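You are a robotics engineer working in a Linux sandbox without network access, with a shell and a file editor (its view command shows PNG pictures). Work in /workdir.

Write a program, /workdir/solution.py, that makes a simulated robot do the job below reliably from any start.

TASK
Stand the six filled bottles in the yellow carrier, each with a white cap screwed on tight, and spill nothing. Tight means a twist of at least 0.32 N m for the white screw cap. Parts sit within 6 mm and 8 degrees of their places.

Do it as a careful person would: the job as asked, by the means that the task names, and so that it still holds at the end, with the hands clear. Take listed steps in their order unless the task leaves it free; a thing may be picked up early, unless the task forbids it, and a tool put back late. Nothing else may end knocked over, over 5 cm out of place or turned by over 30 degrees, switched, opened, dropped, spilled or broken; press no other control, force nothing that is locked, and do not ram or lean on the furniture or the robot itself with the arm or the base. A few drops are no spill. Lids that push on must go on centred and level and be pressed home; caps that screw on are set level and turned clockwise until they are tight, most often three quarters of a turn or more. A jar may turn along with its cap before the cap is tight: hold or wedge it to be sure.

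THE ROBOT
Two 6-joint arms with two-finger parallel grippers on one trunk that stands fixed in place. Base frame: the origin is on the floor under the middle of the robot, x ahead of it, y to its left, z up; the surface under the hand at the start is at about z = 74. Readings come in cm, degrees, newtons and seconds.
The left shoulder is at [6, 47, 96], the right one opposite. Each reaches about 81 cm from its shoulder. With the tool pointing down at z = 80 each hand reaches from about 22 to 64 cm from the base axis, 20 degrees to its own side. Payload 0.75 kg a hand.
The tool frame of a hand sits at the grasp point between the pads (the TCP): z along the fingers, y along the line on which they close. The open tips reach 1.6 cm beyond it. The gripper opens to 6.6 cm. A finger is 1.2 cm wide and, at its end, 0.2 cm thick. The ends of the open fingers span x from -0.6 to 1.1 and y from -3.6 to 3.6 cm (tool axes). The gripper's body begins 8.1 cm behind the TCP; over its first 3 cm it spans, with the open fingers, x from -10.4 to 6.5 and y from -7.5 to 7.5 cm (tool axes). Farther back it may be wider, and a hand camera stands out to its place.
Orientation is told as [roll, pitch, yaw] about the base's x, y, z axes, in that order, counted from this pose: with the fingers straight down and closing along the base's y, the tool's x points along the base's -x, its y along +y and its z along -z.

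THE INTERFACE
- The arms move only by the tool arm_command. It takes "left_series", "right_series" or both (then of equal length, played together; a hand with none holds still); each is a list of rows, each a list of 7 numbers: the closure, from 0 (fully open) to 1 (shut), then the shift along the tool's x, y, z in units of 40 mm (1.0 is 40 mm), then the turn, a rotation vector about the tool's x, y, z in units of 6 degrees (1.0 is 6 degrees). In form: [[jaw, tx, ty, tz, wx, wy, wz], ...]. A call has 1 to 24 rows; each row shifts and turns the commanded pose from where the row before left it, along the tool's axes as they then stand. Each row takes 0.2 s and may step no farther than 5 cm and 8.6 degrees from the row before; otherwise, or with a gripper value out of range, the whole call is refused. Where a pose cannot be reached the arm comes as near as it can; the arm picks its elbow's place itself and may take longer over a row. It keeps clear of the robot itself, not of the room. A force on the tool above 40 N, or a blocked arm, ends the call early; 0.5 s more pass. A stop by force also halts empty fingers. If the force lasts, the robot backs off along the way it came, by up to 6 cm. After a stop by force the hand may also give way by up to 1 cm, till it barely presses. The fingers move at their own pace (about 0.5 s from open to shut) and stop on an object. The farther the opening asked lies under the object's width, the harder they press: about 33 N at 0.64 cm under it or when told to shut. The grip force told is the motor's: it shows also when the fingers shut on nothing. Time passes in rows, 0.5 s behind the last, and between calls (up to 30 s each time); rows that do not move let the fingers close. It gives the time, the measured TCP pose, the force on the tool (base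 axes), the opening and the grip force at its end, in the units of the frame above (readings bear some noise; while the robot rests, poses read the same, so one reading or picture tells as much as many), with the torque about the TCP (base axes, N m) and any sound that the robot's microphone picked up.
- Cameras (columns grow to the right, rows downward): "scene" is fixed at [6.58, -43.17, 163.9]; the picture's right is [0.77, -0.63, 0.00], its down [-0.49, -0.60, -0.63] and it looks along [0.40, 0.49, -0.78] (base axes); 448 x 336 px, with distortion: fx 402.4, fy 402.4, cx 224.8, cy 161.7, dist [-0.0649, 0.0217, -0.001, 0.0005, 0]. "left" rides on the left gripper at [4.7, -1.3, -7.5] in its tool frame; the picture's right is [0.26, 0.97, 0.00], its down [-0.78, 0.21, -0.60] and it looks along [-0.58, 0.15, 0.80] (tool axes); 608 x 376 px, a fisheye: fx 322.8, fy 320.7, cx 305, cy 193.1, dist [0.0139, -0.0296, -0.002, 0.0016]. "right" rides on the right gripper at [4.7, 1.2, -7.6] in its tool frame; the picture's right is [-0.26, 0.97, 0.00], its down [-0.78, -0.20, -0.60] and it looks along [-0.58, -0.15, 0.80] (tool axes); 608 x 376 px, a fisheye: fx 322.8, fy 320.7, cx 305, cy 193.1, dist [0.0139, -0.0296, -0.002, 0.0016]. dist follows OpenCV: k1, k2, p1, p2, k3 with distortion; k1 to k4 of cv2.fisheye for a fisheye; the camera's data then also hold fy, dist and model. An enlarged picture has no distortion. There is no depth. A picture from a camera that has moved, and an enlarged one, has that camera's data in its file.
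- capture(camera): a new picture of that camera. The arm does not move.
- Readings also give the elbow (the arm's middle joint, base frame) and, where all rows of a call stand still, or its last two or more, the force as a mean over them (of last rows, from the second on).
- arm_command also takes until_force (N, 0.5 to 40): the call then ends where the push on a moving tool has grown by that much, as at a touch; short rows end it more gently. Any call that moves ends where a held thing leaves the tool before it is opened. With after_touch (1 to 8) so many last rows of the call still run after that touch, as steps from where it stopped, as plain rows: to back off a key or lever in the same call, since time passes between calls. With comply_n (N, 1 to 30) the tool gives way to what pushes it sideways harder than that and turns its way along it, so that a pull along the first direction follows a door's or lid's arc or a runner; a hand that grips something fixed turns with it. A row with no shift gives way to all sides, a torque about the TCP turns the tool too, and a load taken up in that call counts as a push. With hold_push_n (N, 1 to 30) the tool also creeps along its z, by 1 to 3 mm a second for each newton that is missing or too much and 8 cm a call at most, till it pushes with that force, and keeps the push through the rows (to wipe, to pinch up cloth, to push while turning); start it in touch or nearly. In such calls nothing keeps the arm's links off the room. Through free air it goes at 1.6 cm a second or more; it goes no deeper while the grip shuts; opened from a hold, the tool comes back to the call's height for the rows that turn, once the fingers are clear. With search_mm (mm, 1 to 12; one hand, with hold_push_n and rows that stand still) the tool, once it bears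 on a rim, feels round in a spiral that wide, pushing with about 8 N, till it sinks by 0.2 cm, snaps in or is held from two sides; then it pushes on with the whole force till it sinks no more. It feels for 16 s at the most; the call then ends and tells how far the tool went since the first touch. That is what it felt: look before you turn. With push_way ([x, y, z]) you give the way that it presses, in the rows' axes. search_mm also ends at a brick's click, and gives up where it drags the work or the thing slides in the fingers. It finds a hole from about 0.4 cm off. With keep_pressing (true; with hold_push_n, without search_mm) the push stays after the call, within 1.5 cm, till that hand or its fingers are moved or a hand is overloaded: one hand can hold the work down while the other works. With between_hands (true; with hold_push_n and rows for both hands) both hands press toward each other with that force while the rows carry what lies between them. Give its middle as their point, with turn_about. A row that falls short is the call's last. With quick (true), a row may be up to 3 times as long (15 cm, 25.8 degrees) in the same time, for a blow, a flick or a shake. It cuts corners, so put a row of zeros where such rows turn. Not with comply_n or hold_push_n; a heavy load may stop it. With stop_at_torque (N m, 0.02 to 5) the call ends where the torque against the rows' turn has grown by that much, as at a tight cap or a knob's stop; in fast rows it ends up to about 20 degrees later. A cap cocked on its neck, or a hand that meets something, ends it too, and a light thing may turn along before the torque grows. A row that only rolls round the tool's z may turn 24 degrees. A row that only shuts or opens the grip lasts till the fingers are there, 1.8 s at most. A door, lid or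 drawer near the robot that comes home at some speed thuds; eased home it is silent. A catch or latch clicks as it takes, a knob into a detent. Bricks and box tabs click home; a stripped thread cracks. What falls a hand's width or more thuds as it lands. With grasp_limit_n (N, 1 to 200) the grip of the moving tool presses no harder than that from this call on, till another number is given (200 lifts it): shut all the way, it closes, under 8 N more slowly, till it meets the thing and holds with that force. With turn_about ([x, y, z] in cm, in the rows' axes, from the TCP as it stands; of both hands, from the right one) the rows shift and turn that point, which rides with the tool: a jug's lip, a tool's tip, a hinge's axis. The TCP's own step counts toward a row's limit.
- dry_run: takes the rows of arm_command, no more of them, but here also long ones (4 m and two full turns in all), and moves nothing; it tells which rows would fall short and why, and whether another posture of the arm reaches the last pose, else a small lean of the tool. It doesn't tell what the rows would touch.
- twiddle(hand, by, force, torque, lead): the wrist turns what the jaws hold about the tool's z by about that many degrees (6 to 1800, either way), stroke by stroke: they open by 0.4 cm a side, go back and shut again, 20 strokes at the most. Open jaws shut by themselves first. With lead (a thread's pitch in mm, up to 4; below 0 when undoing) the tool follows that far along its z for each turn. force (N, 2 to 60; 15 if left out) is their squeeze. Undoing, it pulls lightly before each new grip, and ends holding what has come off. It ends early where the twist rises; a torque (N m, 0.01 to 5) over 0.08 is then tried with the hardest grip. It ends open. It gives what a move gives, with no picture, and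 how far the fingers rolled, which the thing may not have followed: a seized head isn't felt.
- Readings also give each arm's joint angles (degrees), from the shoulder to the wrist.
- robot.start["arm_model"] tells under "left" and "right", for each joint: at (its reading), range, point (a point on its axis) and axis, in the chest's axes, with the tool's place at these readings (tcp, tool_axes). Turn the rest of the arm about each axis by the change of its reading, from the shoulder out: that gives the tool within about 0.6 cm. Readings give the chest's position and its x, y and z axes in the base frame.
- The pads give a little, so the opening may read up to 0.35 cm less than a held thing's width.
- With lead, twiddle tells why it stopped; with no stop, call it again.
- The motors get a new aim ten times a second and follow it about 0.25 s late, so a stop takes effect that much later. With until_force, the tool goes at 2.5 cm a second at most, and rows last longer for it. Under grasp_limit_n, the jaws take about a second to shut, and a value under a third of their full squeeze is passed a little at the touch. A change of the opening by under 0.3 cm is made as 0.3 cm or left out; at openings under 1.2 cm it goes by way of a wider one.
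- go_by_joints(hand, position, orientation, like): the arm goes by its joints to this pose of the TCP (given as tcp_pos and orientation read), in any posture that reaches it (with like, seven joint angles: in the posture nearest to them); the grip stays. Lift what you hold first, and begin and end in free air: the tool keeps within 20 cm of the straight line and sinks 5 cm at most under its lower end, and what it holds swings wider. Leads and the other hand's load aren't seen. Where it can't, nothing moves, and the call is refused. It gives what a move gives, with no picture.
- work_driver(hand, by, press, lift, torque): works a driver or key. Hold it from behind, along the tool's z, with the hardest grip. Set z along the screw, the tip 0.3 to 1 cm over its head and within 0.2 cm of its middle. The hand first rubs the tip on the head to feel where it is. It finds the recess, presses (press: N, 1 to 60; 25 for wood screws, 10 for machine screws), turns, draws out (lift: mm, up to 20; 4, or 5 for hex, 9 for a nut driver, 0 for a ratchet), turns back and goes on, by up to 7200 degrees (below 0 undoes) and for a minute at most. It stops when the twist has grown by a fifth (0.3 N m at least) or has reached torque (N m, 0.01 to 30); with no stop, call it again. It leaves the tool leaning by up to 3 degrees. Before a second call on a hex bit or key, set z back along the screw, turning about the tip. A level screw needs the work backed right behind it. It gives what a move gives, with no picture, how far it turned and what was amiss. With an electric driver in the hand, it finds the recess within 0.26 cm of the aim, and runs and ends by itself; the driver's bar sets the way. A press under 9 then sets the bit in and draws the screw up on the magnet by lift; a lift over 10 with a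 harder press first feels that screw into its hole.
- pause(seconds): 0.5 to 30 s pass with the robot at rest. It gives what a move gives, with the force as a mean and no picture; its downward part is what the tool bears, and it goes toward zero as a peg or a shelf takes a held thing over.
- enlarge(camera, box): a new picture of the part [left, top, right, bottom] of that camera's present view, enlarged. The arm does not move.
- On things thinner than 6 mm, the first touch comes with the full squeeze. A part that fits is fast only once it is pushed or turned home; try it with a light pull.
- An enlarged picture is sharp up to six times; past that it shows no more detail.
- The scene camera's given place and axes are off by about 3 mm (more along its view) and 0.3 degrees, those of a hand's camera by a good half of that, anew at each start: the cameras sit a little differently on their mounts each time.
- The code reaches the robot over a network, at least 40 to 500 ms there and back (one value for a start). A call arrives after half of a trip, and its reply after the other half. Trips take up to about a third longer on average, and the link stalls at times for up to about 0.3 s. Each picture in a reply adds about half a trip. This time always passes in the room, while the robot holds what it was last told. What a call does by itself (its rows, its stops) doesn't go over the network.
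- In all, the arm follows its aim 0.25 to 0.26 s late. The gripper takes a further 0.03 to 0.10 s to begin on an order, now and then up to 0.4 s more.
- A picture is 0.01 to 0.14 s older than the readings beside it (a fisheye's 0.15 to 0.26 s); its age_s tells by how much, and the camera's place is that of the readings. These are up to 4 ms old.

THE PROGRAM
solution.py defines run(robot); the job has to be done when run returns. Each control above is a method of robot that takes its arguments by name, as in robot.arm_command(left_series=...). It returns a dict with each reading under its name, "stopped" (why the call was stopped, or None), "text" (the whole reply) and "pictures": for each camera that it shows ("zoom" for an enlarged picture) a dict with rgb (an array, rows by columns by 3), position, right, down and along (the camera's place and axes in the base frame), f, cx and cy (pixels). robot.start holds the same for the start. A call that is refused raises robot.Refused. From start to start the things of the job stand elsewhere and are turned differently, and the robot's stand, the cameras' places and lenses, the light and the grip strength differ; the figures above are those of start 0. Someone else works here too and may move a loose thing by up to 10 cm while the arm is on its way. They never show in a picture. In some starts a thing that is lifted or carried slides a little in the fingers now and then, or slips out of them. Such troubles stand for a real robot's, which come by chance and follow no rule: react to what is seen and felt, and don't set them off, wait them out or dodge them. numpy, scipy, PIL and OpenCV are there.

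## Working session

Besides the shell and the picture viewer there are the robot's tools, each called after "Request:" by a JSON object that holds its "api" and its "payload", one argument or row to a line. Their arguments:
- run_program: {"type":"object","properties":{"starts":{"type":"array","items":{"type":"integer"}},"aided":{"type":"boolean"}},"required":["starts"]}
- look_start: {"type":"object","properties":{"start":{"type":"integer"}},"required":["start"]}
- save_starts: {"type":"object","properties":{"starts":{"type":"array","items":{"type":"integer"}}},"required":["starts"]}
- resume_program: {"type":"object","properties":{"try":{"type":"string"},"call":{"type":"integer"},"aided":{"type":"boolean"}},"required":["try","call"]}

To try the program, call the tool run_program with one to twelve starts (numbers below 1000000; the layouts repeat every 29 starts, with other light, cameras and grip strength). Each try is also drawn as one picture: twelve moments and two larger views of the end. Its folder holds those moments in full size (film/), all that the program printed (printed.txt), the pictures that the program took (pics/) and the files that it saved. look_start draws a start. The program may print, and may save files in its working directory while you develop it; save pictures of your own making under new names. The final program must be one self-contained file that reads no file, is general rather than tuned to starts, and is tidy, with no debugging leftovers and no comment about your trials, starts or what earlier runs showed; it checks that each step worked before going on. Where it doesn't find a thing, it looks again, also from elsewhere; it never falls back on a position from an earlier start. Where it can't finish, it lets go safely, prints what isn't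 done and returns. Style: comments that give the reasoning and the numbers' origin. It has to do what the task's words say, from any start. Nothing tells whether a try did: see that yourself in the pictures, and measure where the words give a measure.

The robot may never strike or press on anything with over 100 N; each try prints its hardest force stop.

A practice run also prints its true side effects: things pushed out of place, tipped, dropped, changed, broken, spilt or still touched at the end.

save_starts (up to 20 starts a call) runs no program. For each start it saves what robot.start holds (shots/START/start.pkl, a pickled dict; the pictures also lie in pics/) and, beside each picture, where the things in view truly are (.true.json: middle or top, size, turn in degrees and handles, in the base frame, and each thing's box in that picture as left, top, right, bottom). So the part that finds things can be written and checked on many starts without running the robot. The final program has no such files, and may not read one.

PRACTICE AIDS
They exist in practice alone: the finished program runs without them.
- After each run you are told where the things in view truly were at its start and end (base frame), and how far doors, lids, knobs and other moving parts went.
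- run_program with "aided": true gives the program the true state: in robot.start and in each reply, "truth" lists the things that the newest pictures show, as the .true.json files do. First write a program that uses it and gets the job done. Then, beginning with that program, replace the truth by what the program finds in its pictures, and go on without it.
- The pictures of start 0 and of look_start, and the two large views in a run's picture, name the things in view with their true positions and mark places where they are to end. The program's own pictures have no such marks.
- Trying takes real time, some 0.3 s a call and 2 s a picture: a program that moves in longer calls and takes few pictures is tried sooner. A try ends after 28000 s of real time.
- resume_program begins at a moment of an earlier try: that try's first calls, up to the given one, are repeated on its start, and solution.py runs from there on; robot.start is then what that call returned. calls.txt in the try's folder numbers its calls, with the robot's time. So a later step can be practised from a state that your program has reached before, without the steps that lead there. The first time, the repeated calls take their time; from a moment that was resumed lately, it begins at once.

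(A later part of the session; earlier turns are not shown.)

```bash
cd /workdir; grep -E "FLIPPED|BACK|UPTURNED|TROUBLE|turn_over CAP|sight_cap" runs/023_start{0,7}/log.txt | cut -c1-260; ls runs | tail -20; wc -l dev/src/*.py
```

```text
runs/023_start0/log.txt: 182.2 #79   FIT take_cap.sight_cap.fit_cap CAP [36.69  5.57 76.35  0.    0.    0.  ] moved [ 0.03 -0.02  0.    0.    0.    0.  ] sup [0.87] ew cap [36.71  5.6  75.7 ] top 76.3 tilt 0 yaw 70.0
runs/023_start0/log.txt: 205.3 #92   FIT _work.turn_over CAP [ 39.74  -0.15 115.23 -90.    -0.    -0.  ] moved [-0.26 -0.15  0.23  0.    0.    0.  ] sup [0.35] ew cap [ 39.98  -0.77 114.9 ] top 116.9 tilt 90 yaw -1.0
runs/023_start0/log.txt: 233.3 #110  FIT put_cap.sight_cap.fit_cap CAP [30.66 26.09 76.35  0.    0.    0.  ] moved [ 0.34 -0.19  0.    0.    0.    0.  ] sup [0.78] ew cap [30.67 26.13 75.7 ] top 76.3 tilt 180 yaw -36.0
runs/023_start0/log.txt: 237.6 #112  FLIPPED 70 right [([29.8, 1.2, 75.7], 0), ([37.5, 13.7, 75.7], 0), ([30.7, 26.1, 75.7], 180), ([31.5, 5.9, 75.7], 0), ([38.6, -23.4, 75.7], 0), ([32.8, -4.2, 75.7], 0)]
runs/023_start0/log.txt: 247.8 #119  FIT take_cap.sight_cap.fit_cap CAP [31.36  5.77 76.35  0.    0.    0.  ] moved [-0.1  -0.16  0.    0.    0.    0.  ] sup [0.9] ew cap [31.5   5.93 75.7 ] top 76.3 tilt 0 yaw -88.0
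runs/023_start0/log.txt: 271.2 #131  FIT _work.turn_over CAP [ 40.43   0.91 114.86  90.     0.     0.  ] moved [ 0.43  0.91 -0.14  0.    0.    0.  ] sup [0.38] ew cap [ 40.06   1.03 114.8 ] top 116.7 tilt 90 yaw 178.0
runs/023_start0/log.txt: 299.7 #149  FIT put_cap.sight_cap.fit_cap CAP [36.68  2.35 76.35  0.    0.    0.  ] moved [-0.23  0.14  0.    0.    0.    0.  ] sup [0.92] ew cap [36.74  2.4  75.7 ] top 76.3 tilt 180 yaw -109.0
runs/023_start0/log.txt: 305.2 #151  FLIPPED 90 left [([29.8, 1.2, 75.7], 0), ([37.5, 13.7, 75.7], 0), ([30.7, 26.1, 75.7], 180), ([36.7, 2.4, 75.7], 180), ([38.6, -23.4, 75.7], 0), ([32.8, -4.2, 75.7], 0)]
runs/023_start0/log.txt: 316.9 #158  FIT take_cap.sight_cap.fit_cap CAP [37.54 13.72 76.35  0.    0.    0.  ] moved [0.07 0.03 0.   0.   0.   0.  ] sup [0.84] ew cap [37.51 13.71 75.7 ] top 76.3 tilt 0 yaw -100.0
runs/023_start0/log.txt: 343.0 #174  FIT _work.turn_over CAP [ 39.8   -0.27 115.13 -90.    -0.    -0.  ] moved [-0.2  -0.27  0.13  0.    0.    0.  ] sup [0.32] ew cap [ 40.08  -0.77 114.9 ] top 117.1 tilt 90 yaw 179.0
runs/023_start0/log.txt: 371.5 #192  FIT put_cap.sight_cap.fit_cap CAP [30.75 14.05 76.35  0.    0.    0.  ] moved [ 0.29 -0.16  0.    0.    0.    0.  ] sup [0.91] ew cap [30.71 14.13 75.7 ] top 76.3 tilt 180 yaw 169.0
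runs/023_start0/log.txt: 375.8 #194  FLIPPED 45 right [([29.8, 1.2, 75.7], 0), ([30.7, 14.1, 75.7], 180), ([30.7, 26.1, 75.7], 180), ([36.7, 2.4, 75.7], 180), ([38.6, -23.4, 75.7], 0), ([32.8, -4.2, 75.7], 0)]
runs/023_start0/log.txt: 529.8 #268  UPTURNED [array([36.71,  2.38, 76.35]), array([30.57, 26.12, 76.35]), array([30.65, 14.15, 76.35])]
runs/023_start0/log.txt: 553.7 #275  FIT take_cap.sight_cap.fit_cap CAP [30.69 14.14 76.35  0.    0.    0.  ] moved [ 0.04 -0.01  0.    0.    0.    0.  ] sup [0.9] ew cap [30.71 14.13 75.7 ] top 76.3 tilt 180 yaw 169.0
runs/023_start0/log.txt: 582.3 #293  FIT _work._step2.turn_over CAP [ 39.98  -0.63 114.88 -90.    -0.    -0.  ] moved [-0.02 -0.63 -0.12  0.    0.    0.  ] sup [0.35] ew cap [ 39.88  -0.57 114.8 ] top 116.6 tilt 90 yaw -1.0
runs/023_start0/log.txt: 611.8 #311  FIT put_cap.sight_cap.fit_cap CAP [30.3  14.34 76.35  0.    0.    0.  ] moved [-0.17  0.12  0.    0.    0.    0.  ] sup [0.94] ew cap [30.3  14.42 75.7 ] top 76.3 tilt 0 yaw -66.0
runs/023_start0/log.txt: 616.1 #313  BACK [([29.8, 1.2, 75.7], 0), ([30.3, 14.4, 75.7], 0), ([30.7, 26.1, 75.7], 180), ([36.7, 2.4, 75.7], 180), ([38.6, -23.4, 75.7], 0), ([32.8, -4.2, 75.7], 0)]
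runs/023_start0/log.txt: 626.8 #320  FIT take_cap.sight_cap.fit_cap CAP [30.67 25.93 76.35  0.    0.    0.  ] moved [ 0.1  -0.19  0.    0.    0.    0.  ] sup [0.84] ew cap [30.67 26.13 75.7 ] top 76.3 tilt 180 yaw -36.0
runs/023_start0/log.txt: 656.8 #340  FIT _work._step2.turn_over CAP [ 40.14   0.14 115.68  90.     0.     0.  ] moved [0.14 0.14 0.68 0.   0.   0.  ] sup [0.3] ew cap [ 40.16   1.03 115.5 ] top 117.8 tilt 89 yaw 180.0
runs/023_start0/log.txt: 685.7 #360  FIT put_cap.sight_cap.fit_cap CAP [ 31.24 -27.98  76.35   0.     0.     0.  ] moved [0.28 0.04 0.   0.   0.   0.  ] sup [0.88] ew cap [ 31.29 -27.97  75.7 ] top 76.3 tilt 0 yaw -127.0
runs/023_start0/log.txt: 689.4 #362  BACK [([29.8, 1.2, 75.7], 0), ([30.3, 14.4, 75.7], 0), ([31.3, -28.0, 75.7], 0), ([36.7, 2.4, 75.7], 180), ([38.6, -23.4, 75.7], 0), ([32.8, -4.2, 75.7], 0)]
runs/023_start0/log.txt: 699.8 #369  FIT take_cap.sight_cap.fit_cap CAP [36.71  2.38 76.35  0.    0.    0.  ] moved [0. 0. 0. 0. 0. 0.] sup [0.93] ew cap [36.74  2.4  75.7 ] top 76.3 tilt 180 yaw -109.0
runs/023_start0/log.txt: 724.0 #383  FIT _work._step2.turn_over CAP [ 39.75  -0.18 115.46 -90.    -0.    -0.  ] moved [-0.25 -0.18  0.46  0.    0.    0.  ] sup [0.37] ew cap [ 39.88  -0.77 115.2 ] top 117.4 tilt 90 yaw 179.0
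runs/023_start0/log.txt: 757.7 #407  FIT put_cap.sight_cap.fit_cap CAP [30.68 24.05 76.35  0.    0.    0.  ] moved [ 0.33 -0.23  0.    0.    0.    0.  ] sup [0.88] ew cap [30.69 24.13 75.7 ] top 76.3 tilt 0 yaw 167.0
runs/023_start0/log.txt: 762.0 #409  BACK [([29.8, 1.2, 75.7], 0), ([30.3, 14.4, 75.7], 0), ([31.3, -28.0, 75.7], 0), ([30.7, 24.1, 75.7], 0), ([38.6, -23.4, 75.7], 0), ([32.8, -4.2, 75.7], 0)]
runs/023_start0/log.txt: 917.4 #483  UPTURNED []
runs/023_start7/log.txt: 185.2 #79   FIT take_cap.sight_cap.fit_cap CAP [ 34.12 -13.33  76.35   0.     0.     0.  ] moved [ 0.7  -0.62  0.    0.    0.    0.  ] sup [0.08] ew cap [ 27.87 -19.12  75.7 ] top 76.3 tilt 0 yaw -135.0
runs/023_start7/log.txt: 185.2 #79   TROUBLE take_cap the cap is not where it should be
runs/023_start7/log.txt: 185.2 #79   TROUBLE turn_over the cap is not where it should be
runs/023_start7/log.txt: 185.2 #79   TROUBLE the cap is not where it should be
runs/023_start7/log.txt: 348.1 #153  FLIPPED 70 right [([28.3, 15.3, 75.7], 0), ([35.7, 22.7, 75.7], 0), ([27.9, -19.1, 75.7], 0), ([53.7, -20.2, 75.7], 0), ([33.7, -4.5, 75.7], 0), ([26.5, -25.1, 75.7], 0)]
runs/023_start7/log.txt: 370.1 #160  FIT take_cap.sight_cap.fit_cap CAP [28.35 15.34 76.35  0.    0.    0.  ] moved [0.03 0.03 0.   0.   0.   0.  ] sup [0.89] ew cap [28.33 15.28 75.7 ] top 76.3 tilt 0 yaw -54.0
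runs/023_start7/log.txt: 394.2 #174  FIT _work.turn_over CAP [ 40.36   0.9  115.05  90.     0.     0.  ] moved [0.36 0.9  0.05 0.   0.   0.  ] sup [0.41] ew cap [ 39.95   1.09 115.1 ] top 117.3 tilt 91 yaw -1.0
runs/023_start7/log.txt: 426.5 #193  FIT put_cap.sight_cap.fit_cap CAP [25.69 -9.05 76.35  0.    0.    0.  ] moved [0.55 0.14 0.   0.   0.   0.  ] sup [0.93] ew cap [25.86 -9.12 75.7 ] top 76.3 tilt 180 yaw 138.0
runs/023_start7/log.txt: 434.4 #196  FLIPPED 90 left [([25.9, -9.1, 75.7], 180), ([35.7, 22.7, 75.7], 0), ([27.9, -19.1, 75.7], 0), ([53.7, -20.2, 75.7], 0), ([33.7, -4.5, 75.7], 0), ([26.5, -25.1, 75.7], 0)]
runs/023_start7/log.txt: 594.3 #269  UPTURNED [array([25.79, -9.1 , 76.35])]
runs/023_start7/log.txt: 618.0 #276  FIT take_cap.sight_cap.fit_cap CAP [25.72 -8.99 76.35  0.    0.    0.  ] moved [-0.07  0.11  0.    0.    0.    0.  ] sup [0.92] ew cap [25.86 -9.12 75.7 ] top 76.3 tilt 180 yaw 138.0
runs/023_start7/log.txt: 643.1 #289  FIT _work._step2.turn_over CAP [ 39.95   0.07 115.28 -90.    -0.    -0.  ] moved [-0.05  0.07  0.28  0.    0.    0.  ] sup [0.37] ew cap [ 40.05  -0.61 115.1 ] top 117.2 tilt 90 yaw -1.0
runs/023_start7/log.txt: 677.0 #310  FIT put_cap.sight_cap.fit_cap CAP [25.09  2.66 76.35  0.    0.    0.  ] moved [-0.05 -0.2   0.    0.    0.    0.  ] sup [0.75] ew cap [25.24  2.67 75.7 ] top 76.3 tilt 0 yaw -121.0
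runs/023_start7/log.txt: 685.2 #313  BACK [([25.2, 2.7, 75.7], 0), ([35.7, 22.7, 75.7], 0), ([27.9, -19.1, 75.7], 0), ([53.7, -20.2, 75.7], 0), ([33.7, -4.5, 75.7], 0), ([26.5, -25.1, 75.7], 0)]
runs/023_start7/log.txt: 845.2 #386  UPTURNED []
020_start13
020_start19
020_start26
020_start27
020_start28
020_start31
020_start32
020_start34
020_start37
020_start44
020_start50
020_start54
021_start0
021_start13
021_start28
021_start3
022_start0
022_start13
023_start0
023_start7
   98 dev/src/a_head.py
  260 dev/src/b_arm.py
  340 dev/src/c_vision.py
  133 dev/src/d_find.py
  393 dev/src/e_plan.py
  592 dev/src/f_job.py
 1816 total
```

```bash
cd /workdir; cat dev/src/a_head.py dev/src/b_arm.py
```

```text
"""Cap six filled bottles and stand them in the yellow carrier.

A cap can only be screwed on with the tool upright, and an upright tool does not reach as far as
the carrier. So each bottle is carried by its neck to a free spot in front of the carrier. There
one hand holds its waist while the other screws a cap on, and then it is lifted into a cell.

The joint readings are off by several degrees, so both arms are first calibrated on pictures of
the carrier. Every step is planned from what the cameras show and is checked afterwards; after a
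step that went wrong the table is surveyed anew and the job goes on from what is found.

Units: cm, degrees, newtons, in the base frame unless a comment says otherwise.
"""
from collections import namedtuple
from itertools import permutations, product

import cv2
import numpy as np
from scipy.interpolate import PchipInterpolator
from scipy.ndimage import map_coordinates
from scipy.sparse.csgraph import dijkstra
from scipy.spatial.transform import Rotation

X, Y, Z = np.eye(3)

# The things, as measured. Heights on a bottle count from its foot.
TABLE = 74.0
BOARD_SIZE = np.array([31.0, 62.0, 1.0])
BOARD_TOP = TABLE + BOARD_SIZE[2]
CARRIER_SIZE = np.array([14.9, 22.2, 9.2])
CELL_PITCH = 7.3
CELL_FLOOR = 0.5
BOTTLE_HEIGHT = 23.4
BOTTLE_RADIUS = 3.25
WAIST_HEIGHT = 13.8
CAP_RADIUS = 1.53
CAP_HEIGHT = 1.35
CAP_RISE = 0.35         # of a tight cap's top over the mouth
# The middle of a loose cap's top: on the table, on the board, or tipped over the board's edge.
CAP_LEVELS = TABLE + CAP_HEIGHT, BOARD_TOP + CAP_HEIGHT, TABLE + 2.0


class Trouble(Exception):
    """A step did not work out, or cannot be done as things stand."""


# ---------------------------------------------------------------------------------- geometry

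def turn(axis, degrees):
    """Rotation matrices about the x, y or z axis (0, 1, 2)."""
    angle = np.radians(degrees)
    i, j = (axis + 1) % 3, (axis + 2) % 3
    matrix = np.zeros(np.shape(angle) + (3, 3))
    matrix[..., axis, axis] = 1
    matrix[..., i, i] = matrix[..., j, j] = np.cos(angle)
    matrix[..., j, i] = np.sin(angle)
    matrix[..., i, j] = -np.sin(angle)
    return matrix


def rotation(vector):
    return Rotation.from_rotvec(vector, degrees=True).as_matrix()


def rotation_vector(matrix):
    return Rotation.from_matrix(matrix).as_rotvec(degrees=True)


def inverse(matrix):
    return np.swapaxes(matrix, -1, -2)


def length(vectors):
    return np.linalg.norm(vectors, axis=-1)


def unit(vectors):
    return vectors / np.maximum(length(vectors), 1e-9)[..., None]


def bearing(vector):
    return np.degrees(np.arctan2(vector[..., 1], vector[..., 0]))


def between(start, end, steps):
    """Evenly spaced values from one step after start up to end."""
    start, end = np.asarray(start, float), np.asarray(end, float)
    return start + np.multiply.outer(np.arange(1, steps + 1) / steps, end - start)


def grid(*ranges):
    return np.stack(np.meshgrid(*ranges, indexing='ij'), -1).reshape(-1, len(ranges))


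def tool_axes(azimuth, dip=90.0):
    """The tool pointing along azimuth and dip below the level, its fingers closing level."""
    return turn(2, azimuth) @ turn(1, 90.0 + np.asarray(dip))


# -------------------------------------------------------------------------------------- arms

# Links and joint ranges as in robot.start["arm_model"], without its third joint, which is fixed.
SHOULDER = np.array([6.0, 47.0, 0.0])
UPPER_ARM = np.array([5.955, 0.0, 30.0])
FOREARM = 30.0
HAND = 19.97
JOINT_LOW = np.array([-175.0, -104, 2, -175, -105, -175])
JOINT_HIGH = np.array([175.0, 70, 178, 175, 126, 175])
FULL_GAP = 6.6
# Raised and off to the arm's own side, where it is out of the other arm's way.
PARKED = np.array([15.0, -25, 85, 0, 100, 15])
# A hand with a cap waits lower, upright and 17 cm in from the table's edge, in case the cap slips.
WAITING = np.array([8.0, 0, 91, 0, 89])

# A joint rests short of its command by its friction, on the side it came from, and sags under
# the arm's weight (degrees, from commands against readings).
FRICTION = np.array([0.14, 0.66, 0.28, 0.12, 0.13, 0.12])
SAG = np.array([0.0, 0.9, 0.3, 0.0, 0.0, 0.0])
# A full bottle adds about 1.2 degrees to the sag. Leaning farther out than LIFTING_LIMIT, the
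# shoulder still bears that load but is too weak to lift it, however far its command runs ahead.
MOST_LEAD = 2.0
LIFTING_LIMIT = 26.0

# What the calibration may correct: six joint zeros, the shoulder's place, the camera's place and
# its turn. The spreads follow the errors that the robot's description admits to.
CALIBRATION_SPREAD = np.array([2.0, 1.5, 1.5, 4, 3, 3] + [0.7] * 3 + [0.18] * 3 + [0.2] * 3)


def camera_pose(picture):
    left, _, right = np.linalg.svd(np.array([picture[k] for k in ('right', 'down', 'along')], float).T)
    return np.array(picture['position'], float), left @ right


def usable(joints):
    """Inside the joint ranges, and neither stretched out nor with the wrist near straight."""
    low = np.maximum(JOINT_LOW + 4, [-180, -180, 24, -180, 16, -180])
    return ((joints > low) & (joints < JOINT_HIGH - 4)).all(-1)


class Link:
    """The robot's controls, and the newest of its readings."""

    def __init__(self, robot):
        self.robot, self.readings = robot, dict(robot.start)

    def call(self, control, **arguments):
        try:
            reply = getattr(self.robot, control)(**arguments)
        except self.robot.Refused as refusal:
            raise Trouble(f'{control} was refused: {refusal}') from None
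        self.readings.update(reply)
        return reply


class Arm:
    """Kinematics and motion of one arm. Joints are always given as the motors read them."""

    def __init__(self, link, name):
        self.link, self.name = link, name
        self.sign = 1 if name == 'right' else -1
        self.shoulder = np.array(link.readings['chest position']) + SHOULDER * [1, -self.sign, 1]
        self.calibration = np.zeros(15)
        self.jaw = 0.0
        self.came_from = np.zeros(6)
        self.command = None     # the joints last commanded, if they are known
        self.failed = []        # the grips (TCP, axes) at which a step went wrong
        position, axes = self.told_pose()
        eye, eye_axes = camera_pose(link.readings['pictures'][name])
        self.eye, self.eye_axes = axes.T @ (eye - position), axes.T @ eye_axes

    def chain(self, joints, true=True):
        """TCP, tool axes, elbow and wrist: where they truly are, or where the robot believes."""
        q = joints + true * self.calibration[:6]
        axes = turn(2, self.sign * q[..., 0]) @ turn(1, q[..., 1])
        elbow = self.shoulder + true * self.calibration[6:9] + axes @ UPPER_ARM
        axes = axes @ turn(1, q[..., 2])
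        wrist = elbow + FOREARM * axes[..., 2]
        axes = axes @ turn(2, self.sign * q[..., 3]) @ turn(1, q[..., 4]) @ turn(2, self.sign * q[..., 5])
        return wrist + HAND * axes[..., 2], axes, elbow, wrist

    def solve(self, position, axes, true=True):
        """The joints for a tool pose, elbow up and wrist bent forward; NaN if out of reach."""
        wrist = position - HAND * axes[..., 2] - self.shoulder - true * self.calibration[6:9]
        upper, crank = length(UPPER_ARM), np.arctan2(UPPER_ARM[0], UPPER_ARM[2])
        with np.errstate(invalid='ignore'):
            bend = np.arccos((length(wrist) ** 2 - upper ** 2 - FOREARM ** 2) / (2 * upper * FOREARM))
        q2 = np.degrees(np.arctan2(length(wrist[..., :2]), wrist[..., 2]) - crank
                        - np.arctan2(FOREARM * np.sin(bend), upper + FOREARM * np.cos(bend)))
        q3 = np.degrees(bend + crank)
        rest = inverse(turn(2, bearing(wrist)) @ turn(1, q2 + q3)) @ axes
        q5 = np.degrees(np.arccos(np.clip(rest[..., 2, 2], -1, 1)))
        q4, q6 = bearing(rest[..., 2]), bearing(rest[..., 2, :] * [-1, 1, 1])
        joints = np.stack([self.sign * bearing(wrist), q2, q3, self.sign * q4, q5, self.sign * q6], -1)
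        return joints - true * self.calibration[:6]

    def camera(self, joints):
        position, axes = self.chain(joints)[:2]
        return (position + axes @ (self.eye + self.calibration[9:12]),
                axes @ rotation(self.calibration[12:]) @ self.eye_axes)

    def aimed_at(self, eye, target, roll=0.0):
        """The joints that put the camera at eye with target in the gap between the open fingers."""
        along = unit(np.asarray(target, float) - eye)
        right = unit(np.cross(Z, along))
        # That gap lies 11 degrees above the middle of the picture; a held cap fills it up to 17.
        axes = np.stack([right, np.cross(along, right), along], -1) @ turn(2, roll)
        axes = axes @ turn(0, -25.0 if self.holding else -11.0) @ self.eye_axes.T
        return self.solve(eye - axes @ self.eye, axes)

    def reading(self, what):
        return np.array(self.link.readings[f'{self.name}_{what}'], float)

    def told_pose(self):
        axes = Rotation.from_euler('xyz', self.reading('orientation'), degrees=True).as_matrix()
        return self.reading('tcp_pos'), axes @ np.diag([-1.0, 1, -1])

    @property
    def joints(self):
        """The pose is told more finely than the joints are, so they are worked out from it."""
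        coarse = np.delete(self.reading('joint angles'), 2)
        fine = self.solve(*self.told_pose(), true=False)
        return fine if np.abs(fine - coarse).max() < 0.5 else coarse

    @property
    def gap(self):
        return float(self.reading('finger_gap'))

    @property
    def holding(self):
        return self.jaw == 1 and self.gap > 2

    def pose(self):
        return self.chain(self.joints)[:2]

    def send(self, rows, **options):
        """Play rows (without the jaw) and tell why they were stopped, if they were."""
        self.command = None
        for first in range(0, len(rows), 24):
            series = [[self.jaw] + [float(v) for v in row] for row in rows[first:first + 24]]
            stopped = self.link.call('arm_command', **{self.name + '_series': series}, **options)['stopped']
            if stopped:
                return stopped
        return None

    def follow(self, path):
        """Go through these joints, one row each, starting from where the arm has really got to.

        Whatever lead the command has over the arm now is carried along, which makes up for loads;
        but no more than MOST_LEAD, so that a hand that meets something does not press ever harder.
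        A joint that turns back must first cross its friction band, which is added here.
        """
        goal = self.joints
        unloaded = goal + self.came_from * FRICTION - SAG
        commands = [unloaded if self.command is None else self.command]
        lead = np.clip(commands[0] - unloaded, -MOST_LEAD, MOST_LEAD)
        for joints in path:
            moves = np.abs(joints - goal) > 0.04
            self.came_from = np.where(moves, np.sign(joints - goal), self.came_from)
            goal = np.where(moves, joints, goal)
            commands.append(goal + self.came_from * FRICTION - SAG + lead)
        position, axes = self.chain(np.array(commands), true=False)[:2]
        shifts = np.einsum('nji,nj->ni', axes[:-1], np.diff(position, axis=0))
        turns = rotation_vector(inverse(axes[:-1]) @ axes[1:])
        rows = []
        for shift, spin in zip(shifts, turns):
            parts = int(max(length(shift) / 4.8, length(spin) / 8.4)) + 1   # a row's limits
            rows += [np.r_[shift / 4, spin / 6] / parts] * parts
        stopped = self.send(rows)
        if stopped:
            raise Trouble(f'the {self.name} arm was stopped: {stopped}')
        self.command = commands[-1]

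    def glide(self, *stations, step=4.0):
        """Go from station to station by the joints, at most step cm or twice as many degrees a row."""
        path, start = [], self.joints
        for joints in stations:
            position, axes = self.chain(np.vstack([start, between(start, joints, 12)]))[:2]
            turns = length(rotation_vector(inverse(axes[:-1]) @ axes[1:]))
            far = max(12 * length(np.diff(position, axis=0)).max(), 6 * turns.max(), np.abs(joints - start).max() / 3)
            if far > 0.1:
                path += [*between(start, joints, int(far / step) + 1), joints]   # a rest keeps the corner
            start = joints
        if path:
            self.follow(path)
        if not self.holding:    # in free air there is no lead to speak of
            self.command = None

    def straight(self, position, axes, step):
        """The joints along a straight line from here to a tool pose, step cm apart."""
        here, here_axes = self.pose()
        spin = rotation_vector(here_axes.T @ axes)
        steps = int(max(length(position - here), length(spin) / 3) / step) + 1
        path = self.solve(between(here, position, steps), here_axes @ rotation(between(0 * spin, spin, steps)))
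        if not ((path > JOINT_LOW) & (path < JOINT_HIGH)).all():
            raise Trouble(f'the {self.name} arm does not reach {np.round(position, 1)}')
        return path

    def line(self, position, axes, step=1.5):
        self.follow(self.straight(position, axes, step))

    def settle(self, position, axes, across=0.15, upward=0.2, point=(0, 0, 0)):
        """Correct the pose until point (tool frame) is that near to where it belongs."""
        for _ in range(6):
            here, here_axes = self.pose()
            error = here - position + (here_axes - axes) @ point
            tilt = length(rotation_vector(here_axes @ axes.T))
            if length(error[:2]) < across and abs(error[2]) < upward and tilt < 0.9:
                return
            self.line(position, axes)

    def rest(self, rows=1, **options):
        self.send(np.zeros((rows, 6)), **options)

    def open(self, gap=FULL_GAP):
        self.jaw = 1 - gap / FULL_GAP
        self.rest()

    def shut(self, force):
        self.jaw = 1.0
        self.rest(2, grasp_limit_n=force)


def box_points(low, high, spacing=1.8):
    """Points on the faces of a box."""
    points = grid(*[np.linspace(a, b, int((b - a) / spacing) + 2) for a, b in zip(low, high)])
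    return points[(np.isclose(points, low) | np.isclose(points, high)).any(1)]


# The hand in the tool frame, from the robot's description and from pictures of it.
# A finger's sections: z, its extent in x, and how thick it is.
FINGER_SECTIONS = np.array([(1.6, -0.4, 0.85, 0.25), (0.8, -0.6, 1.0, 0.5), (0, -0.8, 1.1, 0.8),
                            (-1, -1.3, 1.4, 1.3), (-2, -1.8, 1.8, 1.8), (-3.2, -2.3, 2.3, 2.2),
                            (-4.5, -2.8, 2.8, 2.5), (-6, -2.8, 2.8, 2.5), (-7.5, -2.8, 2.8, 2.5)])
HAND_BODY = np.vstack([box_points((-3.2, -7.5, -10.3), (3.2, 7.5, -8.1), 2.3),      # rail
                       box_points((-11.2, -2.3, -14.3), (-3.3, 2.3, -10.0), 2.4),   # motor
                       box_points((4.5, -2.6, -9.5), (6.7, 2.6, -7.3), 2.3)])       # camera
LINK_RADIUS = 4.5


def finger_points(gap, side):
    return np.array([[(x, side * (gap / 2 + y), z) for x in (low, (low + high) / 2, high) for y in (0, thick)]
                     for z, low, high, thick in FINGER_SECTIONS])


def body(arm, joints, gap):
    """Hand and forearm as balls: their middles and radii. The fingers' points come first."""
    position, axes, elbow, wrist = arm.chain(joints)
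    hand = np.vstack([finger_points(gap, -1).reshape(-1, 3), finger_points(gap, 1).reshape(-1, 3), HAND_BODY])
    links = np.concatenate([between(position - 11 * axes[..., 2], wrist, 3), between(wrist, elbow, 7)])
    return (np.concatenate([position[..., None, :] + hand @ inverse(axes), np.moveaxis(links, 0, -2)], -2),
            np.r_[np.zeros(len(hand)), np.full(len(links), LINK_RADIUS)])


def room_between(arm, joints, other):
    """How far an arm stays, at all of these joints, from the other arm as that stands now."""
    (points, radii), (others, other_radii) = body(arm, joints, arm.gap), body(other, other.joints, other.gap)
    return (length(points[..., None, :] - others) - radii[:, None] - other_radii).min()
```

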